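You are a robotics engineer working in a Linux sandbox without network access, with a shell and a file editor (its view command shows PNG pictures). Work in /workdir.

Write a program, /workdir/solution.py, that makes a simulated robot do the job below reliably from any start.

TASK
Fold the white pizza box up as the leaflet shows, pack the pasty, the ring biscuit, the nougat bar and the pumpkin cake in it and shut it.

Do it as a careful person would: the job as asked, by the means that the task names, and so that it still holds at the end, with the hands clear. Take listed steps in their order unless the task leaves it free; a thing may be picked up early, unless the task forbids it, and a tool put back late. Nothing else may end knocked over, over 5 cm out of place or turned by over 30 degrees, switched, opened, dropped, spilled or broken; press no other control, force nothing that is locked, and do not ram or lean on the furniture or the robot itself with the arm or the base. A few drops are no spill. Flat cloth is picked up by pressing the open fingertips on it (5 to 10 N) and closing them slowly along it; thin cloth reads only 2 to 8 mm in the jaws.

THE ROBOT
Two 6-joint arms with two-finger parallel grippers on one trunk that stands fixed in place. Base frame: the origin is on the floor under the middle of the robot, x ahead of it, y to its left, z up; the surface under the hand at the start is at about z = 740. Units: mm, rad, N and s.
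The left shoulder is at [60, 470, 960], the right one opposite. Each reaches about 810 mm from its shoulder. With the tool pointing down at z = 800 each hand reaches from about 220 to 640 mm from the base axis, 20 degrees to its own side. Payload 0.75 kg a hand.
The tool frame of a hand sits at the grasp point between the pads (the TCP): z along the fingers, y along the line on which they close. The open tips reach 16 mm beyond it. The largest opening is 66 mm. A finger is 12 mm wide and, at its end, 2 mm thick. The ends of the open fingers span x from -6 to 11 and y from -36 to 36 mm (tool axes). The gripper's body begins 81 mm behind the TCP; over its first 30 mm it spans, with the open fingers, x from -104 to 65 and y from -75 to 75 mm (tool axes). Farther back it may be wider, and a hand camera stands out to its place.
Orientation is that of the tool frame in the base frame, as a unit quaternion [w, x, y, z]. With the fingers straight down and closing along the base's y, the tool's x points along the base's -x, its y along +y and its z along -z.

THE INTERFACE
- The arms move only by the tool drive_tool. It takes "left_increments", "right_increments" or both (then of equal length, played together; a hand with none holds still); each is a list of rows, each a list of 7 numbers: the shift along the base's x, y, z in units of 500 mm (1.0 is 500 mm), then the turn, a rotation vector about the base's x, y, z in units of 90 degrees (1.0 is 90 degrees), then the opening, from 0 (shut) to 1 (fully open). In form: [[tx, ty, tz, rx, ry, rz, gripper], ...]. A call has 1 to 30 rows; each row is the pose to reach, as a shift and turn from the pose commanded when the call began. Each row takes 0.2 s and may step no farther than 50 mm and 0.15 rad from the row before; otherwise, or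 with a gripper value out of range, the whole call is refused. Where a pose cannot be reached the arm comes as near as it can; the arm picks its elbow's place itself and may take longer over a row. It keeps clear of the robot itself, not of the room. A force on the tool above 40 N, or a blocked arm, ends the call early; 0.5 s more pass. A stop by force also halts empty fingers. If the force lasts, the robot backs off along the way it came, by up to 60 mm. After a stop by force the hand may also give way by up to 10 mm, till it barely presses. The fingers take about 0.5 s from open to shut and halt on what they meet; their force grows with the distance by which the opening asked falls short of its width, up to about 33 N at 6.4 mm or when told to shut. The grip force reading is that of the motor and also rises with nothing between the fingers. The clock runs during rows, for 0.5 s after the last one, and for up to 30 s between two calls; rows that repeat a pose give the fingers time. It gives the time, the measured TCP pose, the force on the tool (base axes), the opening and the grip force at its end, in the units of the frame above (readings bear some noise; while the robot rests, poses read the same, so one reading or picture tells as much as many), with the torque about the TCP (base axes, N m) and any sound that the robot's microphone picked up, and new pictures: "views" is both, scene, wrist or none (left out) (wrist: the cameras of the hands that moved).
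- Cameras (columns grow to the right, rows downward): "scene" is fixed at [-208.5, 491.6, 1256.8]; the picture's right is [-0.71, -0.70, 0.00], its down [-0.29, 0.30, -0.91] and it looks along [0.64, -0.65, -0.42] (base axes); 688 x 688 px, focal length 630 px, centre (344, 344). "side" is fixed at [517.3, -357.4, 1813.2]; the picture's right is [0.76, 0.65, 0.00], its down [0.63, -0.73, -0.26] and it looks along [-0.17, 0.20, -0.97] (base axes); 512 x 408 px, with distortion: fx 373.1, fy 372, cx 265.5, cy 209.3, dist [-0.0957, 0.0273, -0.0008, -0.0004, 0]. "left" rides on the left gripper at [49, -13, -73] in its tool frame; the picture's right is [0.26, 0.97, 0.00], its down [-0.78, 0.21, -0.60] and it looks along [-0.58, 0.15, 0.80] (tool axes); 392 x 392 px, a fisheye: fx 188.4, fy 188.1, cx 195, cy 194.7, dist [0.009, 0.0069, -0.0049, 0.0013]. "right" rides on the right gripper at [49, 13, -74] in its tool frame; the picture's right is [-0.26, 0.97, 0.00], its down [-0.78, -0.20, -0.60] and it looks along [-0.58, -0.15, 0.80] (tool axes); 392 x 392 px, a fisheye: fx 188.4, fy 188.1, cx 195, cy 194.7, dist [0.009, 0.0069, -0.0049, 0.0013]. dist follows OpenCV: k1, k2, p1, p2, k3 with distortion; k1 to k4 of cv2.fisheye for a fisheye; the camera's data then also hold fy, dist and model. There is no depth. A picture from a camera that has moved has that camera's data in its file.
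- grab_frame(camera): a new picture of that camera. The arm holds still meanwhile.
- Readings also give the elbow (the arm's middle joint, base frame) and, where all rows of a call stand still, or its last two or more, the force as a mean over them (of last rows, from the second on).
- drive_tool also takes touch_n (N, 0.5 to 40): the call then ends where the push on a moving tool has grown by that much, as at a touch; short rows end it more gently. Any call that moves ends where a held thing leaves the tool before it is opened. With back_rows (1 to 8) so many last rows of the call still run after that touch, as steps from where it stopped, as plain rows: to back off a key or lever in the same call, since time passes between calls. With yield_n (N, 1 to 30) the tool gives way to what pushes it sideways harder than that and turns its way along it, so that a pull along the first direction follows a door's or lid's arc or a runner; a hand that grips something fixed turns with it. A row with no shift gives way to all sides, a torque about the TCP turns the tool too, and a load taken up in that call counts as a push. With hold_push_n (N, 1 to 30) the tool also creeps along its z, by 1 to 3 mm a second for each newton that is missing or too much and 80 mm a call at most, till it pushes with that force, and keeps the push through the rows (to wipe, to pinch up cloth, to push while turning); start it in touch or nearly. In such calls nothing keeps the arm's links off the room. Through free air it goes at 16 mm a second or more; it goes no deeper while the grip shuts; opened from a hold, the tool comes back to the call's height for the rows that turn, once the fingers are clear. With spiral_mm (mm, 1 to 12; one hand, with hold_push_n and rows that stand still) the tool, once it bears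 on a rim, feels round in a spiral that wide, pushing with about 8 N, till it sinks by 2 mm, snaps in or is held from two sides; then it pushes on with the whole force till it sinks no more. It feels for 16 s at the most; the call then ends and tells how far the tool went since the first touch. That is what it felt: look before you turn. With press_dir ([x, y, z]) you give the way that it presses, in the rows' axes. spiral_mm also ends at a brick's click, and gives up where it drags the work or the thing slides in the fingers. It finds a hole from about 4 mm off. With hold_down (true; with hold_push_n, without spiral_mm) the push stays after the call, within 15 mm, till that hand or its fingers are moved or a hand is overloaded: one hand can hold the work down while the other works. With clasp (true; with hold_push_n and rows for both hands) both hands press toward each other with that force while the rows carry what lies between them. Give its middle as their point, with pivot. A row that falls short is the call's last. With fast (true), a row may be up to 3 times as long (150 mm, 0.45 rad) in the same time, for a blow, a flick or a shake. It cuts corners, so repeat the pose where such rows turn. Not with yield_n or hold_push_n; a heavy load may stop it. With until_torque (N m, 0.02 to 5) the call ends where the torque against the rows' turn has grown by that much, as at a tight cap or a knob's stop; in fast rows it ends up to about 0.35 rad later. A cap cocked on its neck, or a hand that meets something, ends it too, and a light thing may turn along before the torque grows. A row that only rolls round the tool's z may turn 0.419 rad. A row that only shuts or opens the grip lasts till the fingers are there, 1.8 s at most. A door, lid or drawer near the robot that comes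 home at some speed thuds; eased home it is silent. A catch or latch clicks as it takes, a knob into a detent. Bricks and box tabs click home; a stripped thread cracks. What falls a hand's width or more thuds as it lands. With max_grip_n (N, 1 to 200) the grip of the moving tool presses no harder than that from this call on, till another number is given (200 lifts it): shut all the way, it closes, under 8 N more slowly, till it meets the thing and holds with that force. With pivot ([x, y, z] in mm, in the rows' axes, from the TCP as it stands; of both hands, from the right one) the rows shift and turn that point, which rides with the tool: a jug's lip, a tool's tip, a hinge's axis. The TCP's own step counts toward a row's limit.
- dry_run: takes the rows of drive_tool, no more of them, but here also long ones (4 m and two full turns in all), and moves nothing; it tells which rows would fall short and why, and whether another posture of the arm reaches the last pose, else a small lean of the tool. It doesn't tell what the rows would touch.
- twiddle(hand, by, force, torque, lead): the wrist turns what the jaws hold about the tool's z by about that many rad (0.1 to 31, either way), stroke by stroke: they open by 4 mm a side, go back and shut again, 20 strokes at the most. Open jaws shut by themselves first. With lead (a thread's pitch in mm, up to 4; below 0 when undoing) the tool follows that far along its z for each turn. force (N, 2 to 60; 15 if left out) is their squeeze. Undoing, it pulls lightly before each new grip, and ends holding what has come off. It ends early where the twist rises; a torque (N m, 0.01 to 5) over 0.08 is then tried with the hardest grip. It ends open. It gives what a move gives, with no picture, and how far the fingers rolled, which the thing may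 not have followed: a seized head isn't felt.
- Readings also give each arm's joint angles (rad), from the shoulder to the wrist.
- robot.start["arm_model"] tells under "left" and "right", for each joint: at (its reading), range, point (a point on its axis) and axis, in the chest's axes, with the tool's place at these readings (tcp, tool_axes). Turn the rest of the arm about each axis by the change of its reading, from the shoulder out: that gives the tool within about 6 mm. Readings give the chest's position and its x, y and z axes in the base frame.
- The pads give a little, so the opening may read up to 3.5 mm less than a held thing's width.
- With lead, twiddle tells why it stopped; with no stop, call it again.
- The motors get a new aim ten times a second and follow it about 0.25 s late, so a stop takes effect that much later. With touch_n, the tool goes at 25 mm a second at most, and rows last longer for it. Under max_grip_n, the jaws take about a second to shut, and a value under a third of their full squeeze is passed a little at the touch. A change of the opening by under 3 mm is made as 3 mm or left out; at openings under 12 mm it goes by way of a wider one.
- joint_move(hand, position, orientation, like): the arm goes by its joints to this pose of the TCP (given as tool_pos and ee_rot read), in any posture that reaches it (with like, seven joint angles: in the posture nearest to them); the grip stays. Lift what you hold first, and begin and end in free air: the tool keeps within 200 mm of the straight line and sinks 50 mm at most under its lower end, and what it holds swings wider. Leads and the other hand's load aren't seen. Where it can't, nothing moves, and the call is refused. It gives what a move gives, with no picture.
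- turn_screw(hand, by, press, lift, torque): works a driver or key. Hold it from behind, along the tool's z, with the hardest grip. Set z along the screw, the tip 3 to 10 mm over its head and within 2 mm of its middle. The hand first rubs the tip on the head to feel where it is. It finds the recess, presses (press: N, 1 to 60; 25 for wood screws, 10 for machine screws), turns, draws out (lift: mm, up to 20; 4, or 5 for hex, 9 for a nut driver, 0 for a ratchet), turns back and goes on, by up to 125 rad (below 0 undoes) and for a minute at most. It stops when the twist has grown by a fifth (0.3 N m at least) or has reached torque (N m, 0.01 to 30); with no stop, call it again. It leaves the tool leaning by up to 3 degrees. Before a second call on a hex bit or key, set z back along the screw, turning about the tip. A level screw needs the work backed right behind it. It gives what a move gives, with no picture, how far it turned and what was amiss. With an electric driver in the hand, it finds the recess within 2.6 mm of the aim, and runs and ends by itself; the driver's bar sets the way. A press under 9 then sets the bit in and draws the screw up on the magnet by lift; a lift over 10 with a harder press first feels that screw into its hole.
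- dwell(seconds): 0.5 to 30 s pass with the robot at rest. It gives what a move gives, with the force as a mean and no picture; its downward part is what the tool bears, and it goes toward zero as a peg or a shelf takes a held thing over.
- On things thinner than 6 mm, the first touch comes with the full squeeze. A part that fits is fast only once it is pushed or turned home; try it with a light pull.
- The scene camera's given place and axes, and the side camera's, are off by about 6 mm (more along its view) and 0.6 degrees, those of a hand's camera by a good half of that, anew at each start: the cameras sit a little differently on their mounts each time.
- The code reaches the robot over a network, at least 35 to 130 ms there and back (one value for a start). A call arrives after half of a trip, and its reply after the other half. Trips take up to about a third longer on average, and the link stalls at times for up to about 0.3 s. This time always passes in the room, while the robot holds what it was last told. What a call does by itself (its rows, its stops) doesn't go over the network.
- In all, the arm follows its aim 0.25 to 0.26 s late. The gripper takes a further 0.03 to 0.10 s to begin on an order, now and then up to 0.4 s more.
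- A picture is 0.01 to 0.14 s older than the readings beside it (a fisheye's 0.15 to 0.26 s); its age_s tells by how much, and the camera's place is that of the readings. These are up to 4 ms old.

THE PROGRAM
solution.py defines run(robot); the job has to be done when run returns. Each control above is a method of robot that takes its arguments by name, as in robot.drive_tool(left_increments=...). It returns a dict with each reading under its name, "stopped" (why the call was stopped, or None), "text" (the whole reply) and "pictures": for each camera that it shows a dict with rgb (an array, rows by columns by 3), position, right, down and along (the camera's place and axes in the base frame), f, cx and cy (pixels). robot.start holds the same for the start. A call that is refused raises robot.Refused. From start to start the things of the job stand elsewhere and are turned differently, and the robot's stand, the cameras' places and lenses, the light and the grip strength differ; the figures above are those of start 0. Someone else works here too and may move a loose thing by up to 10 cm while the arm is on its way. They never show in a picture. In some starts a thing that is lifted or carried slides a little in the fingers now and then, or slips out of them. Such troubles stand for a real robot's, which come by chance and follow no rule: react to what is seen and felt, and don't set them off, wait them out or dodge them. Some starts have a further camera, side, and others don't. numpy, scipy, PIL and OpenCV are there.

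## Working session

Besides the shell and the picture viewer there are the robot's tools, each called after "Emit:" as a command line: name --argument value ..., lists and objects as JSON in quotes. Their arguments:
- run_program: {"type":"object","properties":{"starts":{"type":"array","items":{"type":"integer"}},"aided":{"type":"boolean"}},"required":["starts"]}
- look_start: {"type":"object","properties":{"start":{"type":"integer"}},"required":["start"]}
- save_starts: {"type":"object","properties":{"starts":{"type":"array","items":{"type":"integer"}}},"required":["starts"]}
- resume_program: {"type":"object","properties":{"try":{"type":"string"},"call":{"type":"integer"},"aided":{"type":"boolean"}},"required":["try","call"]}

Start 0 reads:
t: 0.0
left_tool_pos: [329.3, 130.6, 1055.4]
left_ee_rot: [-0.004, 0.001, 1.0, 0.005]
left_force: [-0.2, 0.2, -0.4]
left_wrist_torque: [0.04, 0.01, 0.0]
left_finger_gap: 66.0
left_grip_force: 0.0
left_joint angles: [0.899, 0.267, 0.0, 1.232, 0.0, 1.655, 0.897]
left_elbow: [145.2, 362.9, 1234.1]
right_tool_pos: [386.1, -159.2, 967.7]
right_ee_rot: [-0.004, 0.0, 1.0, -0.004]
right_force: [-0.4, 0.6, 0.4]
right_wrist_torque: [-0.02, 0.0, 0.0]
right_finger_gap: 66.0
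right_grip_force: 0.0
right_joint angles: [0.761, 0.347, 0.0, 1.407, 0.0, 1.401, 0.759]
right_elbow: [173.9, -360.9, 1222.0]
chest position: [0.1, 0.0, 960.0]
chest axes: [[1.0, -0.0002, 0.0], [0.0002, 1.0, 0.0], [0.0, 0.0, 1.0]]
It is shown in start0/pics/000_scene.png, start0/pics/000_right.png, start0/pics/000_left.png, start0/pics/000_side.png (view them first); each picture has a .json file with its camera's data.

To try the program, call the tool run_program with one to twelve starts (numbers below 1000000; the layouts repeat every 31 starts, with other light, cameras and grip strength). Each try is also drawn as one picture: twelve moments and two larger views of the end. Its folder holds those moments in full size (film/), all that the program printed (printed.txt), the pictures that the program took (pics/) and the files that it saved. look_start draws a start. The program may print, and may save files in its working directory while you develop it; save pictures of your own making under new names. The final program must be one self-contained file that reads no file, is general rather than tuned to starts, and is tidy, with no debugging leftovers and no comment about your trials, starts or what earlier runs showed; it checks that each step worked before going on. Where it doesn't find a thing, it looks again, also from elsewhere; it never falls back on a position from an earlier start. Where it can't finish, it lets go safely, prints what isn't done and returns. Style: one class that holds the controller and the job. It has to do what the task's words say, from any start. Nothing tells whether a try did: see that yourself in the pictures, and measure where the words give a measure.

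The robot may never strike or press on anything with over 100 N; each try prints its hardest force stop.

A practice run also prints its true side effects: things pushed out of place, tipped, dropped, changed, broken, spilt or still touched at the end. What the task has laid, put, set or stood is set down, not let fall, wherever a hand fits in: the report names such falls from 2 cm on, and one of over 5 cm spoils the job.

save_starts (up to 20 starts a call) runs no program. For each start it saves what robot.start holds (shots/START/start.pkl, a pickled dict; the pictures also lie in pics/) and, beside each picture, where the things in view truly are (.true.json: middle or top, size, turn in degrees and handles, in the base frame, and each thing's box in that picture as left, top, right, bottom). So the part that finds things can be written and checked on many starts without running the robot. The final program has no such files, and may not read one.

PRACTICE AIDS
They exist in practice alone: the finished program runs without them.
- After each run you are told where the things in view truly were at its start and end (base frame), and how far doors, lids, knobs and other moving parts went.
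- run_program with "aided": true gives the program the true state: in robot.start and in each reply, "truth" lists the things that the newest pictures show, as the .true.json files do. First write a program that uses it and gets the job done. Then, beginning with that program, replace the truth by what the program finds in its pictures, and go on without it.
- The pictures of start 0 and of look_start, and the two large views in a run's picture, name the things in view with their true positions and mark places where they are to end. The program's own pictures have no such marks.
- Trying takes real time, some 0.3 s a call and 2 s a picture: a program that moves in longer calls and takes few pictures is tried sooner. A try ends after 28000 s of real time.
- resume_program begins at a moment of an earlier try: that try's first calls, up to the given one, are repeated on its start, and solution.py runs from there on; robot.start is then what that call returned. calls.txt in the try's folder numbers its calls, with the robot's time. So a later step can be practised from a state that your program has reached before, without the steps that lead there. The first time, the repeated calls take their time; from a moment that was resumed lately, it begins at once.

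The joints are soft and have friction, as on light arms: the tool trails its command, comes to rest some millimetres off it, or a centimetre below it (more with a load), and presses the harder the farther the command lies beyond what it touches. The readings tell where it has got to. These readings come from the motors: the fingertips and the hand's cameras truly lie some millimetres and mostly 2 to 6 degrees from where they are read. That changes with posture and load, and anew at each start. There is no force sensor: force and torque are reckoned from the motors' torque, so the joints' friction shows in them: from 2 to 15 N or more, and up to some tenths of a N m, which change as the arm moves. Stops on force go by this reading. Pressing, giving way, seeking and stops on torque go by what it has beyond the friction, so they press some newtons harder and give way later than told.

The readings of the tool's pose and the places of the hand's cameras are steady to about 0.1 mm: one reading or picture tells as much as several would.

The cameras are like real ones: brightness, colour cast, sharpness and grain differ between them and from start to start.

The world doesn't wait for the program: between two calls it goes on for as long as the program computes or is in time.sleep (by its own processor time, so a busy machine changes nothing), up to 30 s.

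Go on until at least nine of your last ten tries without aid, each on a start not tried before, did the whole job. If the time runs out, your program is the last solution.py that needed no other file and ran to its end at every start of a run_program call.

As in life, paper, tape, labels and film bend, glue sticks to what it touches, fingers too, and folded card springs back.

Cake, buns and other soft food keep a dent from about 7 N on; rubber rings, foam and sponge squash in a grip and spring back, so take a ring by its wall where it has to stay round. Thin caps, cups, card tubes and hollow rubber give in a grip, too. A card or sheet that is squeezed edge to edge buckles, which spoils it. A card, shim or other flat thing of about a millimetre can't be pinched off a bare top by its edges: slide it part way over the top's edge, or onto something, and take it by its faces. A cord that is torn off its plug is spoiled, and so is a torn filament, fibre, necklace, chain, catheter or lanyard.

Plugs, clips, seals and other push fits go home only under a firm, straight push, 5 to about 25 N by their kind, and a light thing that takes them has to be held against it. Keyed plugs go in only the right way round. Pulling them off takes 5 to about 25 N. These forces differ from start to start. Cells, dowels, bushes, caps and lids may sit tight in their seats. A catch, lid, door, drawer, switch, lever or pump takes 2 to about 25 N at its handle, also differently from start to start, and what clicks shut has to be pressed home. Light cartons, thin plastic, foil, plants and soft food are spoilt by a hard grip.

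```bash
cd /workdir; ls -laR . | head -50; cat start0/pics/*.json; nproc; free -g; python3 -V; pip list 2>/dev/null
```

```text
.:
total 16
drwxr-xr-x  4 agent agent 4096 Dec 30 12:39 .
drwxr-xr-x 22 root  root  4096 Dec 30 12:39 ..
drwxr-xr-x  2 agent agent 4096 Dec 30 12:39 pics
drwxr-xr-x  3 agent agent 4096 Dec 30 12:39 start0

./pics:
total 8
drwxr-xr-x 2 agent agent 4096 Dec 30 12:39 .
drwxr-xr-x 4 agent agent 4096 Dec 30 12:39 ..

./start0:
total 12
drwxr-xr-x 3 agent agent 4096 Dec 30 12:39 .
drwxr-xr-x 4 agent agent 4096 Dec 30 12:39 ..
drwxr-xr-x 2 agent agent 4096 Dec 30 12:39 pics

./start0/pics:
total 1612
drwxr-xr-x 2 agent agent   4096 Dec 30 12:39 .
drwxr-xr-x 3 agent agent   4096 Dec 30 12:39 ..
-rw-r--r-- 1 agent agent    271 Jan  1  1970 000_left.json
-rw-r--r-- 1 agent agent 223517 Jan  1  1970 000_left.png
-rw-r--r-- 1 agent agent    274 Jan  1  1970 000_right.json
-rw-r--r-- 1 agent agent 250462 Jan  1  1970 000_right.png
-rw-r--r-- 1 agent agent    198 Jan  1  1970 000_scene.json
-rw-r--r-- 1 agent agent 804811 Jan  1  1970 000_scene.png
-rw-r--r-- 1 agent agent    275 Jan  1  1970 000_side.json
-rw-r--r-- 1 agent agent 336667 Jan  1  1970 000_side.png
{"position": [280.1, 116.3, 1129.4], "right": [-0.2542, 0.9671, 0.0124], "down": [0.7807, 0.1976, 0.5929], "along": [0.5709, 0.1604, -0.8052], "f": 188.4, "cx": 195.0, "cy": 194.7, "fy": 188.1, "dist": [0.009, 0.0069, -0.0049, 0.0013], "model": "fisheye", "age_s": 0.192}{"position": [338.5, -146.1, 1042.6], "right": [0.2556, 0.9667, -0.0104], "down": [0.7815, -0.2003, 0.5908], "along": [0.5691, -0.1592, -0.8067], "f": 188.4, "cx": 195.0, "cy": 194.7, "fy": 188.1, "dist": [0.009, 0.0069, -0.0049, 0.0013], "model": "fisheye", "age_s": 0.226}{"position": [-208.5, 491.6, 1256.8], "right": [-0.7134, -0.7008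, 0.0], "down": [-0.2939, 0.2992, -0.9078], "along": [0.6361, -0.6476, -0.4194], "f": 630.3, "cx": 344.0, "cy": 344.0, "age_s": 0.105}{"position": [517.3, -357.4, 1813.2], "right": [0.7597, 0.6503, 0.0], "down": [0.6279, -0.7336, -0.2599], "along": [-0.169, 0.1974, -0.9656], "f": 373.1, "cx": 265.5, "cy": 209.3, "fy": 372.0, "dist": [-0.0957, 0.0273, -0.0008, -0.0004, 0], "model": "radial", "age_s": 0.084}2
               total        used        free      shared  buff/cache   available
Mem:               3           0           3           0           0           3
Swap:              0           0           0
Python 3.13.15
```

View /workdir/start0/pics/000_scene.png

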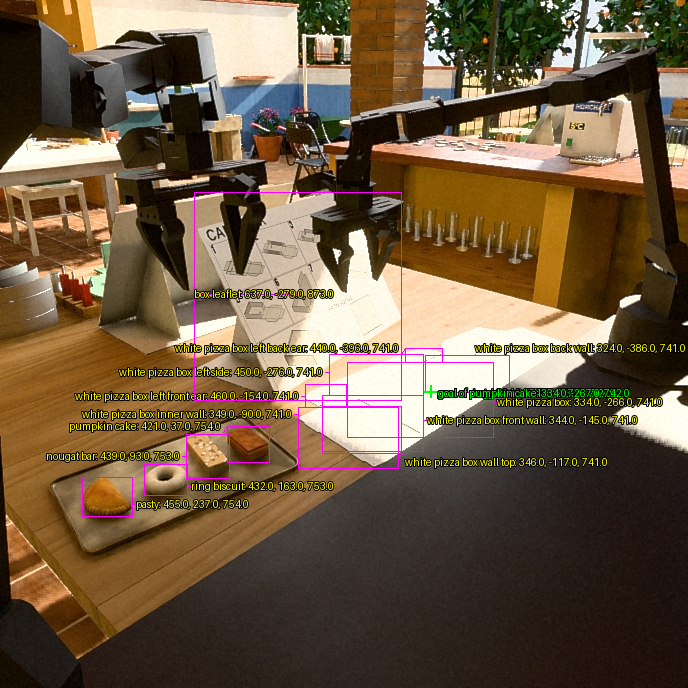

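View /workdir/start0/pics/000_right.png

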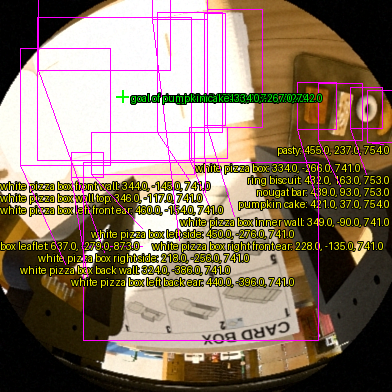

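View /workdir/start0/pics/000_left.png

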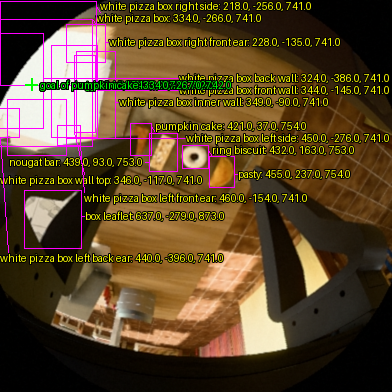

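View /workdir/start0/pics/000_side.png

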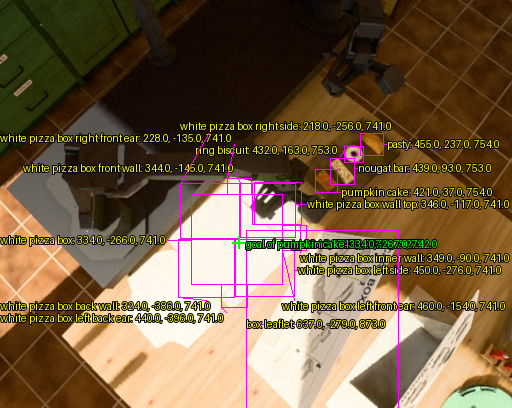

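Emit:
save_starts --starts '[0,1,2,3,4,5,6,7,8,9,10,11,12,13,14,15,16,17,18,19]'

```text
shots/0: start.pkl, pics/000_scene.true.json, pics/000_right.true.json, pics/000_left.true.json, pics/000_side.true.json
shots/1: start.pkl, pics/000_scene.true.json, pics/000_right.true.json, pics/000_left.true.json, pics/000_side.true.json
shots/2: start.pkl, pics/000_scene.true.json, pics/000_right.true.json, pics/000_left.true.json, pics/000_side.true.json
shots/3: start.pkl, pics/000_scene.true.json, pics/000_right.true.json, pics/000_left.true.json, pics/000_side.true.json
shots/4: start.pkl, pics/000_scene.true.json, pics/000_right.true.json, pics/000_left.true.json, pics/000_side.true.json
shots/5: start.pkl, pics/000_scene.true.json, pics/000_right.true.json, pics/000_left.true.json, pics/000_side.true.json
shots/6: start.pkl, pics/000_scene.true.json, pics/000_right.true.json, pics/000_left.true.json, pics/000_side.true.json
shots/7: start.pkl, pics/000_scene.true.json, pics/000_right.true.json, pics/000_left.true.json, pics/000_side.true.json
shots/8: start.pkl, pics/000_scene.true.json, pics/000_right.true.json, pics/000_left.true.json, pics/000_side.true.json
shots/9: start.pkl, pics/000_scene.true.json, pics/000_right.true.json, pics/000_left.true.json, pics/000_side.true.json
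shots/10: start.pkl, pics/000_scene.true.json, pics/000_right.true.json, pics/000_left.true.json, pics/000_side.true.json
shots/11: start.pkl, pics/000_scene.true.json, pics/000_right.true.json, pics/000_left.true.json, pics/000_side.true.json
shots/12: start.pkl, pics/000_scene.true.json, pics/000_right.true.json, pics/000_left.true.json, pics/000_side.true.json
shots/13: start.pkl, pics/000_scene.true.json, pics/000_right.true.json, pics/000_left.true.json, pics/000_side.true.json
shots/14: start.pkl, pics/000_scene.true.json, pics/000_right.true.json, pics/000_left.true.json, pics/000_side.true.json
shots/15: start.pkl, pics/000_scene.true.json, pics/000_right.true.json, pics/000_left.true.json, pics/000_side.true.json
shots/16: start.pkl, pics/000_scene.true.json, pics/000_right.true.json, pics/000_left.true.json, pics/000_side.true.json
shots/17: start.pkl, pics/000_scene.true.json, pics/000_right.true.json, pics/000_left.true.json, pics/000_side.true.json
shots/18: start.pkl, pics/000_scene.true.json, pics/000_right.true.json, pics/000_left.true.json, pics/000_side.true.json
shots/19: start.pkl, pics/000_scene.true.json, pics/000_right.true.json, pics/000_left.true.json, pics/000_side.true.json
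```

```bash
cd /workdir; ls -R shots | head -40; python3 -c "
import numpy, scipy, cv2, PIL; print(numpy.__version__, scipy.__version__, cv2.__version__, PIL.__version__)"; python3 -c "import matplotlib; print(matplotlib.__version__)"; python3 -c "import mujoco"; python3 -c "import torch"; python3 -c "import sklearn"; which gcc g++ cc
```

```text
shots:
0
1
10
11
12
13
14
15
16
17
18
19
2
3
4
5
6
7
8
9

shots/0:
pics
start.pkl

shots/0/pics:
000_left.json
000_left.png
000_left.true.json
000_right.json
000_right.png
000_right.true.json
000_scene.json
000_scene.png
000_scene.true.json
000_side.json
000_side.png
000_side.true.json

2.3.5 1.16.1 4.12.0 12.3.0Traceback (most recent call last):
  File "<string>", line 1, in <module>
    import matplotlib; print(matplotlib.__version__)
    ^^^^^^^^^^^^^^^^^
ModuleNotFoundError: No module named 'matplotlib'
Traceback (most recent call last):
  File "<string>", line 1, in <module>
    import torch
ModuleNotFoundError: No module named 'torch'
Traceback (most recent call last):
  File "<string>", line 1, in <module>
    import sklearn
ModuleNotFoundError: No module named 'sklearn'
which: no gcc in (/usr/local/sbin:/usr/local/bin:/usr/sbin:/usr/bin:/sbin:/bin)
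which: no g++ in (/usr/local/sbin:/usr/local/bin:/usr/sbin:/usr/bin:/sbin:/bin)
which: no cc in (/usr/local/sbin:/usr/local/bin:/usr/sbin:/usr/bin:/sbin:/bin)
```

Emit:
save_starts --starts '[20,21,22,23,24,25,26,27,28,29,30,31,32,33,34,35,36,37,38,39]'

```text
shots/20: start.pkl, pics/000_scene.true.json, pics/000_right.true.json, pics/000_left.true.json, pics/000_side.true.json
shots/21: start.pkl, pics/000_scene.true.json, pics/000_right.true.json, pics/000_left.true.json, pics/000_side.true.json
shots/22: start.pkl, pics/000_scene.true.json, pics/000_right.true.json, pics/000_left.true.json, pics/000_side.true.json
shots/23: start.pkl, pics/000_scene.true.json, pics/000_right.true.json, pics/000_left.true.json, pics/000_side.true.json
shots/24: start.pkl, pics/000_scene.true.json, pics/000_right.true.json, pics/000_left.true.json, pics/000_side.true.json
shots/25: start.pkl, pics/000_scene.true.json, pics/000_right.true.json, pics/000_left.true.json, pics/000_side.true.json
shots/26: start.pkl, pics/000_scene.true.json, pics/000_right.true.json, pics/000_left.true.json, pics/000_side.true.json
shots/27: start.pkl, pics/000_scene.true.json, pics/000_right.true.json, pics/000_left.true.json, pics/000_side.true.json
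shots/28: start.pkl, pics/000_scene.true.json, pics/000_right.true.json, pics/000_left.true.json, pics/000_side.true.json
shots/29: start.pkl, pics/000_scene.true.json, pics/000_right.true.json, pics/000_left.true.json, pics/000_side.true.json
shots/30: start.pkl, pics/000_scene.true.json, pics/000_right.true.json, pics/000_left.true.json, pics/000_side.true.json
shots/31: start.pkl, pics/000_scene.true.json, pics/000_right.true.json, pics/000_left.true.json, pics/000_side.true.json
shots/32: start.pkl, pics/000_scene.true.json, pics/000_right.true.json, pics/000_left.true.json, pics/000_side.true.json
shots/33: start.pkl, pics/000_scene.true.json, pics/000_right.true.json, pics/000_left.true.json, pics/000_side.true.json
shots/34: start.pkl, pics/000_scene.true.json, pics/000_right.true.json, pics/000_left.true.json, pics/000_side.true.json
shots/35: start.pkl, pics/000_scene.true.json, pics/000_right.true.json, pics/000_left.true.json, pics/000_side.true.json
shots/36: start.pkl, pics/000_scene.true.json, pics/000_right.true.json, pics/000_left.true.json, pics/000_side.true.json
shots/37: start.pkl, pics/000_scene.true.json, pics/000_right.true.json, pics/000_left.true.json, pics/000_side.true.json
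shots/38: start.pkl, pics/000_scene.true.json, pics/000_right.true.json, pics/000_left.true.json, pics/000_side.true.json
shots/39: start.pkl, pics/000_scene.true.json, pics/000_right.true.json, pics/000_left.true.json, pics/000_side.true.json
```

```bash
cd /workdir; python3 -c "
import json,pickle
for c in ['scene','side']:
    d=json.load(open('shots/0/pics/000_%s.true.json'%c))
    print(c)
    for t in (d if isinstance(d,list) else d.items()): print(t)
s=pickle.load(open('shots/0/start.pkl','rb'))
for k,v in s.items():
    if k=='pictures':
        for c,p in v.items(): print(c,{a:(b if a!='rgb' else b.shape) for a,b in p.items()})
    else: print(k,':',v)
"
```

```text
scene
('time_s', 0.0)
('things', [{'name': 'white pizza box', 'centre': [334.0, -266.0, 741.0], 'size': [182.0, 191.0, 2.0], 'yaw': 175.0, 'tilt': 0, 'foot_top_z': [740.0, 742.0], 'box': [347, 362, 493, 437]}, {'name': 'pasty', 'centre': [455.0, 237.0, 754.0], 'size': [76.0, 40.0, 20.0], 'yaw': -5.0, 'tilt': 0, 'foot_top_z': [744.0, 764.0], 'box': [82, 477, 132, 516]}, {'name': 'white pizza box inside', 'top': [334.0, -267.0, 742.0], 'size': [156.0, 156.0], 'yaw': 175.0}, {'name': 'ring biscuit', 'centre': [432.0, 163.0, 753.0], 'size': [55.0, 55.0, 18.0], 'yaw': -9.0, 'tilt': 0, 'foot_top_z': [744.0, 762.0], 'box': [144, 464, 187, 495]}, {'name': 'nougat bar', 'centre': [439.0, 93.0, 753.0], 'size': [80.0, 30.0, 18.0], 'yaw': -12.0, 'tilt': 0, 'foot_top_z': [744.0, 762.0], 'box': [186, 434, 229, 478]}, {'name': 'pumpkin cake', 'centre': [421.0, 37.0, 754.0], 'size': [60.0, 34.0, 20.0], 'yaw': -7.0, 'tilt': 0, 'foot_top_z': [744.0, 764.0], 'box': [227, 426, 269, 462]}, {'name': 'white pizza box front wall', 'centre': [344.0, -145.0, 741.0], 'moves': 'turns', 'axis': [1.0, -0.08, 0.0], 'pivot': [342.0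, -171.0, 741.0], 'now': -0.0, 'shut_open': [90.0, 0.0], 'box': [322, 395, 423, 451]}, {'name': 'white pizza box wall top', 'centre': [346.0, -117.0, 741.0], 'moves': 'turns', 'axis': [1.0, -0.08, 0.0], 'pivot': [346.0, -120.0, 741.0], 'now': -0.0, 'shut_open': [90.0, 0.0], 'box': [322, 406, 401, 453]}, {'name': 'white pizza box left front ear', 'centre': [460.0, -154.0, 741.0], 'handles': [[452.0, -131.0, 741.0]], 'moves': 'turns', 'axis': [1.0, -0.08, 0.0], 'pivot': [458.0, -183.0, 741.0], 'now': -0.0, 'shut_open': [90.0, 0.0], 'box': [305, 384, 346, 407]}, {'name': 'white pizza box inner wall', 'centre': [349.0, -90.0, 741.0], 'handles': [[350.0, -73.0, 741.0]], 'moves': 'turns', 'axis': [1.0, -0.08, 0.0], 'pivot': [347.0, -114.0, 741.0], 'now': 0.0, 'shut_open': [90.0, 0.0], 'box': [298, 407, 398, 468]}, {'name': 'white pizza box left side', 'centre': [450.0, -276.0, 741.0], 'moves': 'turns', 'axis': [-0.08, -1.0, 0.0], 'pivot': [425.0, -273.0, 741.0], 'now': 0.0, 'shut_open': [90.0, 0.0], 'box': [329, 354, 423, 395]}, {'name': 'white pizza box right front ear', 'centre': [228.0, -135.0, 741.0], 'handles': [[234.0, -112.0, 741.0]], 'moves': 'turns', 'axis': [1.0, -0.08, 0.0], 'pivot': [225.0, -164.0, 741.0], 'now': -0.0, 'shut_open': [90.0, 0.0]}, {'name': 'white pizza box right side', 'centre': [218.0, -256.0, 741.0], 'moves': 'turns', 'axis': [0.08, 1.0, 0.0], 'pivot': [243.0, -258.0, 741.0], 'now': 0.0, 'shut_open': [90.0, 0.0]}, {'name': 'box leaflet', 'centre': [637.0, -279.0, 873.0], 'size': [420.0, 193.0, 265.0], 'yaw': -80.0, 'tilt': 0, 'foot_top_z': [740.0, 1005.0], 'box': [194, 192, 401, 400]}, {'name': 'white pizza box back wall', 'centre': [324.0, -386.0, 741.0], 'moves': 'turns', 'axis': [-1.0, 0.08, 0.0], 'pivot': [326.0, -361.0, 741.0], 'now': -0.0, 'shut_open':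 [90.0, 0.0], 'box': [425, 355, 509, 392]}, {'name': 'white pizza box left back ear', 'centre': [440.0, -396.0, 741.0], 'handles': [[428.0, -416.0, 741.0]], 'moves': 'turns', 'axis': [-1.0, 0.08, 0.0], 'pivot': [443.0, -368.0, 741.0], 'now': 0.0, 'shut_open': [90.0, 0.0], 'box': [405, 348, 442, 362]}])
side
('time_s', 0.0)
('things', [{'name': 'white pizza box', 'centre': [334.0, -266.0, 741.0], 'size': [182.0, 191.0, 2.0], 'yaw': 175.0, 'tilt': 0, 'foot_top_z': [740.0, 742.0], 'box': [191, 194, 282, 284]}, {'name': 'pasty', 'centre': [455.0, 237.0, 754.0], 'size': [76.0, 40.0, 20.0], 'yaw': -5.0, 'tilt': 0, 'foot_top_z': [744.0, 764.0], 'box': [360, 133, 383, 155]}, {'name': 'white pizza box inside', 'top': [334.0, -267.0, 742.0], 'size': [156.0, 156.0], 'yaw': 175.0}, {'name': 'ring biscuit', 'centre': [432.0, 163.0, 753.0], 'size': [55.0, 55.0, 18.0], 'yaw': -9.0, 'tilt': 0, 'foot_top_z': [744.0, 762.0], 'box': [344, 146, 363, 162]}, {'name': 'nougat bar', 'centre': [439.0, 93.0, 753.0], 'size': [80.0, 30.0, 18.0], 'yaw': -12.0, 'tilt': 0, 'foot_top_z': [744.0, 762.0], 'box': [330, 158, 354, 184]}, {'name': 'pumpkin cake', 'centre': [421.0, 37.0, 754.0], 'size': [60.0, 34.0, 20.0], 'yaw': -7.0, 'tilt': 0, 'foot_top_z': [744.0, 764.0], 'box': [315, 169, 337, 192]}, {'name': 'white pizza box front wall', 'centre': [344.0, -145.0, 741.0], 'moves': 'turns', 'axis': [1.0, -0.08, 0.0], 'pivot': [342.0, -171.0, 741.0], 'now': -0.0, 'shut_open': [90.0, 0.0], 'box': [240, 183, 295, 237]}, {'name': 'white pizza box wall top', 'centre': [346.0, -117.0, 741.0], 'moves': 'turns', 'axis': [1.0, -0.08, 0.0], 'pivot': [346.0, -120.0, 741.0], 'now': -0.0, 'shut_open': [90.0, 0.0], 'box': [252, 183, 295, 224]}, {'name': 'white pizza box left front ear', 'centre': [460.0, -154.0, 741.0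], 'handles': [[452.0, -131.0, 741.0]], 'moves': 'turns', 'axis': [1.0, -0.08, 0.0], 'pivot': [458.0, -183.0, 741.0], 'now': -0.0, 'shut_open': [90.0, 0.0], 'box': [282, 225, 306, 250]}, {'name': 'white pizza box inner wall', 'centre': [349.0, -90.0, 741.0], 'handles': [[350.0, -73.0, 741.0]], 'moves': 'turns', 'axis': [1.0, -0.08, 0.0], 'pivot': [347.0, -114.0, 741.0], 'now': 0.0, 'shut_open': [90.0, 0.0], 'box': [254, 182, 301, 224]}, {'name': 'white pizza box left side', 'centre': [450.0, -276.0, 741.0], 'moves': 'turns', 'axis': [-0.08, -1.0, 0.0], 'pivot': [425.0, -273.0, 741.0], 'now': 0.0, 'shut_open': [90.0, 0.0], 'box': [235, 239, 294, 296]}, {'name': 'white pizza box right front ear', 'centre': [228.0, -135.0, 741.0], 'handles': [[234.0, -112.0, 741.0]], 'moves': 'turns', 'axis': [1.0, -0.08, 0.0], 'pivot': [225.0, -164.0, 741.0], 'now': -0.0, 'shut_open': [90.0, 0.0], 'box': [227, 178, 251, 194]}, {'name': 'white pizza box right side', 'centre': [218.0, -256.0, 741.0], 'moves': 'turns', 'axis': [0.08, 1.0, 0.0], 'pivot': [243.0, -258.0, 741.0], 'now': 0.0, 'shut_open': [90.0, 0.0], 'box': [180, 183, 239, 238]}, {'name': 'box leaflet', 'centre': [637.0, -279.0, 873.0], 'size': [420.0, 193.0, 265.0], 'yaw': -80.0, 'tilt': 0, 'foot_top_z': [740.0, 1005.0], 'box': [246, 230, 398, 420]}, {'name': 'white pizza box back wall', 'centre': [324.0, -386.0, 741.0], 'moves': 'turns', 'axis': [-1.0, 0.08, 0.0], 'pivot': [326.0, -361.0, 741.0], 'now': -0.0, 'shut_open': [90.0, 0.0], 'box': [178, 239, 234, 297]}, {'name': 'white pizza box left back ear', 'centre': [440.0, -396.0, 741.0], 'handles': [[428.0, -416.0, 741.0]], 'moves': 'turns', 'axis': [-1.0, 0.08, 0.0], 'pivot': [443.0, -368.0, 741.0], 'now': 0.0, 'shut_open': [90.0, 0.0], 'box': [221, 284, 247, 307]}])
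stopped : None
text : t: 0.0
left_tool_pos: [329.3, 130.6, 1055.4]
left_ee_rot: [-0.004, 0.001, 1.0, 0.005]
left_force: [-0.2, 0.2, -0.4]
left_wrist_torque: [0.04, 0.01, 0.0]
left_finger_gap: 66.0
left_grip_force: 0.0
left_joint angles: [0.899, 0.267, 0.0, 1.232, 0.0, 1.655, 0.897]
left_elbow: [145.2, 362.9, 1234.1]
right_tool_pos: [386.1, -159.2, 967.7]
right_ee_rot: [-0.004, 0.0, 1.0, -0.004]
right_force: [-0.4, 0.6, 0.4]
right_wrist_torque: [-0.02, 0.0, 0.0]
right_finger_gap: 66.0
right_grip_force: 0.0
right_joint angles: [0.761, 0.347, 0.0, 1.407, 0.0, 1.401, 0.759]
right_elbow: [173.9, -360.9, 1222.0]
chest position: [0.1, 0.0, 960.0]
chest axes: [[1.0, -0.0002, 0.0], [0.0002, 1.0, 0.0], [0.0, 0.0, 1.0]]
t : 0.0
left_tool_pos : [329.3, 130.6, 1055.4]
left_ee_rot : [-0.004, 0.001, 1.0, 0.005]
left_force : [-0.2, 0.2, -0.4]
left_wrist_torque : [0.04, 0.01, 0.0]
left_finger_gap : 66.0
left_grip_force : 0.0
left_joint angles : [0.899, 0.267, 0.0, 1.232, 0.0, 1.655, 0.897]
left_elbow : [145.2, 362.9, 1234.1]
right_tool_pos : [386.1, -159.2, 967.7]
right_ee_rot : [-0.004, 0.0, 1.0, -0.004]
right_force : [-0.4, 0.6, 0.4]
right_wrist_torque : [-0.02, 0.0, 0.0]
right_finger_gap : 66.0
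right_grip_force : 0.0
right_joint angles : [0.761, 0.347, 0.0, 1.407, 0.0, 1.401, 0.759]
right_elbow : [173.9, -360.9, 1222.0]
chest position : [0.1, 0.0, 960.0]
chest axes : [[1.0, -0.0002, 0.0], [0.0002, 1.0, 0.0], [0.0, 0.0, 1.0]]
scene {'position': array([-208.5,  491.6, 1256.8]), 'right': array([-0.7134, -0.7008,  0.    ]), 'down': array([-0.2939,  0.2992, -0.9078]), 'along': array([ 0.6361, -0.6476, -0.4194]), 'f': 630.3, 'cx': 344.0, 'cy': 344.0, 'age_s': 0.105, 'rgb': (688, 688, 3)}
right {'position': array([ 338.5, -146.1, 1042.6]), 'right': array([ 0.2556,  0.9667, -0.0104]), 'down': array([ 0.7815, -0.2003,  0.5908]), 'along': array([ 0.5691, -0.1592, -0.8067]), 'f': 188.4, 'cx': 195.0, 'cy': 194.7, 'fy': 188.1, 'dist': array([ 0.009 ,  0.0069, -0.0049,  0.0013]), 'model': 'fisheye', 'age_s': 0.226, 'rgb': (392, 392, 3)}
left {'position': array([ 280.1,  116.3, 1129.4]), 'right': array([-0.2542,  0.9671,  0.0124]), 'down': array([0.7807, 0.1976, 0.5929]), 'along': array([ 0.5709,  0.1604, -0.8052]), 'f': 188.4, 'cx': 195.0, 'cy': 194.7, 'fy': 188.1, 'dist': array([ 0.009 ,  0.0069, -0.0049,  0.0013]), 'model': 'fisheye', 'age_s': 0.192, 'rgb': (392, 392, 3)}
side {'position': array([ 517.3, -357.4, 1813.2]), 'right': array([0.7597, 0.6503, 0.    ]), 'down': array([ 0.6279, -0.7336, -0.2599]), 'along': array([-0.169 ,  0.1974, -0.9656]), 'f': 373.1, 'cx': 265.5, 'cy': 209.3, 'fy': 372.0, 'dist': array([-0.0957,  0.0273, -0.0008, -0.0004,  0.    ]), 'model': 'radial', 'age_s': 0.084, 'rgb': (408, 512, 3)}
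arm_model : {'left': {'at': [0.89972, 0.26634, 0.0, 1.23308, 0.00052, 1.6551, 0.8978], 'range': [[-3.05433, 3.05433], [-1.81514, 1.22173], [0.0, 0.0], [0.03491, 3.10669], [-3.05433, 3.05433], [-1.8326, 2.19911], [-3.05433, 3.05433]], 'point': [[60.0, 470.0, -48.0], [60.0, 470.0, 0.0], [60.0, 470.0, 0.0], [144.8, 363.2, 273.7], [268.9, 206.9, 288.0], [330.9, 128.8, 295.1], [330.0, 129.9, 190.4]], 'axis': [[0.0, 0.0, -1.0], [0.7831, 0.6219, 0.0], [0.0, 0.0, 0.0], [0.7831, 0.6219, 0.0], [-0.6203, 0.7811, -0.0713], [0.7831, 0.6218, -0.0006], [0.0085, -0.0098, 0.9999]], 'slides': [False, False, False, False, False, False, False], 'tcp': [329.3, 130.8, 95.4], 'tool_axes': [[-1.0, 0.0011, 0.0077], [0.0011, 1.0, 0.0098], [-0.0077, 0.0098, -0.9999]]}, 'right': {'at': [0.76131, 0.34697, 0.0, 1.40639, 0.0007, 1.40202, 0.75957], 'range': [[-3.05433, 3.05433], [-1.81514, 1.22173], [0.0, 0.0], [0.03491, 3.10669], [-3.05433, 3.05433], [-1.8326, 2.19911], [-3.05433, 3.05433]], 'point': [[60.0, -470.0, -48.1], [60.0, -470.0, 0.0], [60.0, -470.0, 0.0], [174.4, -361.0, 261.9], [316.8, -225.3, 225.6], [387.9, -157.5, 207.4], [386.9, -158.4, 102.7]], 'axis': [[0.0, 0.0, 1.0], [-0.6899, 0.7239, 0.0], [0.0, 0.0, 0.0], [-0.6899, 0.7239, 0.0], [0.7119, 0.6784, -0.1816], [-0.6898, 0.724, 0.0006], [-0.0104, -0.009, -0.9999]], 'slides': [False, False, False, False, False, False, False], 'tcp': [385.9, -159.3, 7.7], 'tool_axes': [[-1.0, -0.0008, 0.0096], [-0.0009, 1.0, -0.009], [-0.0096, -0.009, -0.9999]]}}
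```

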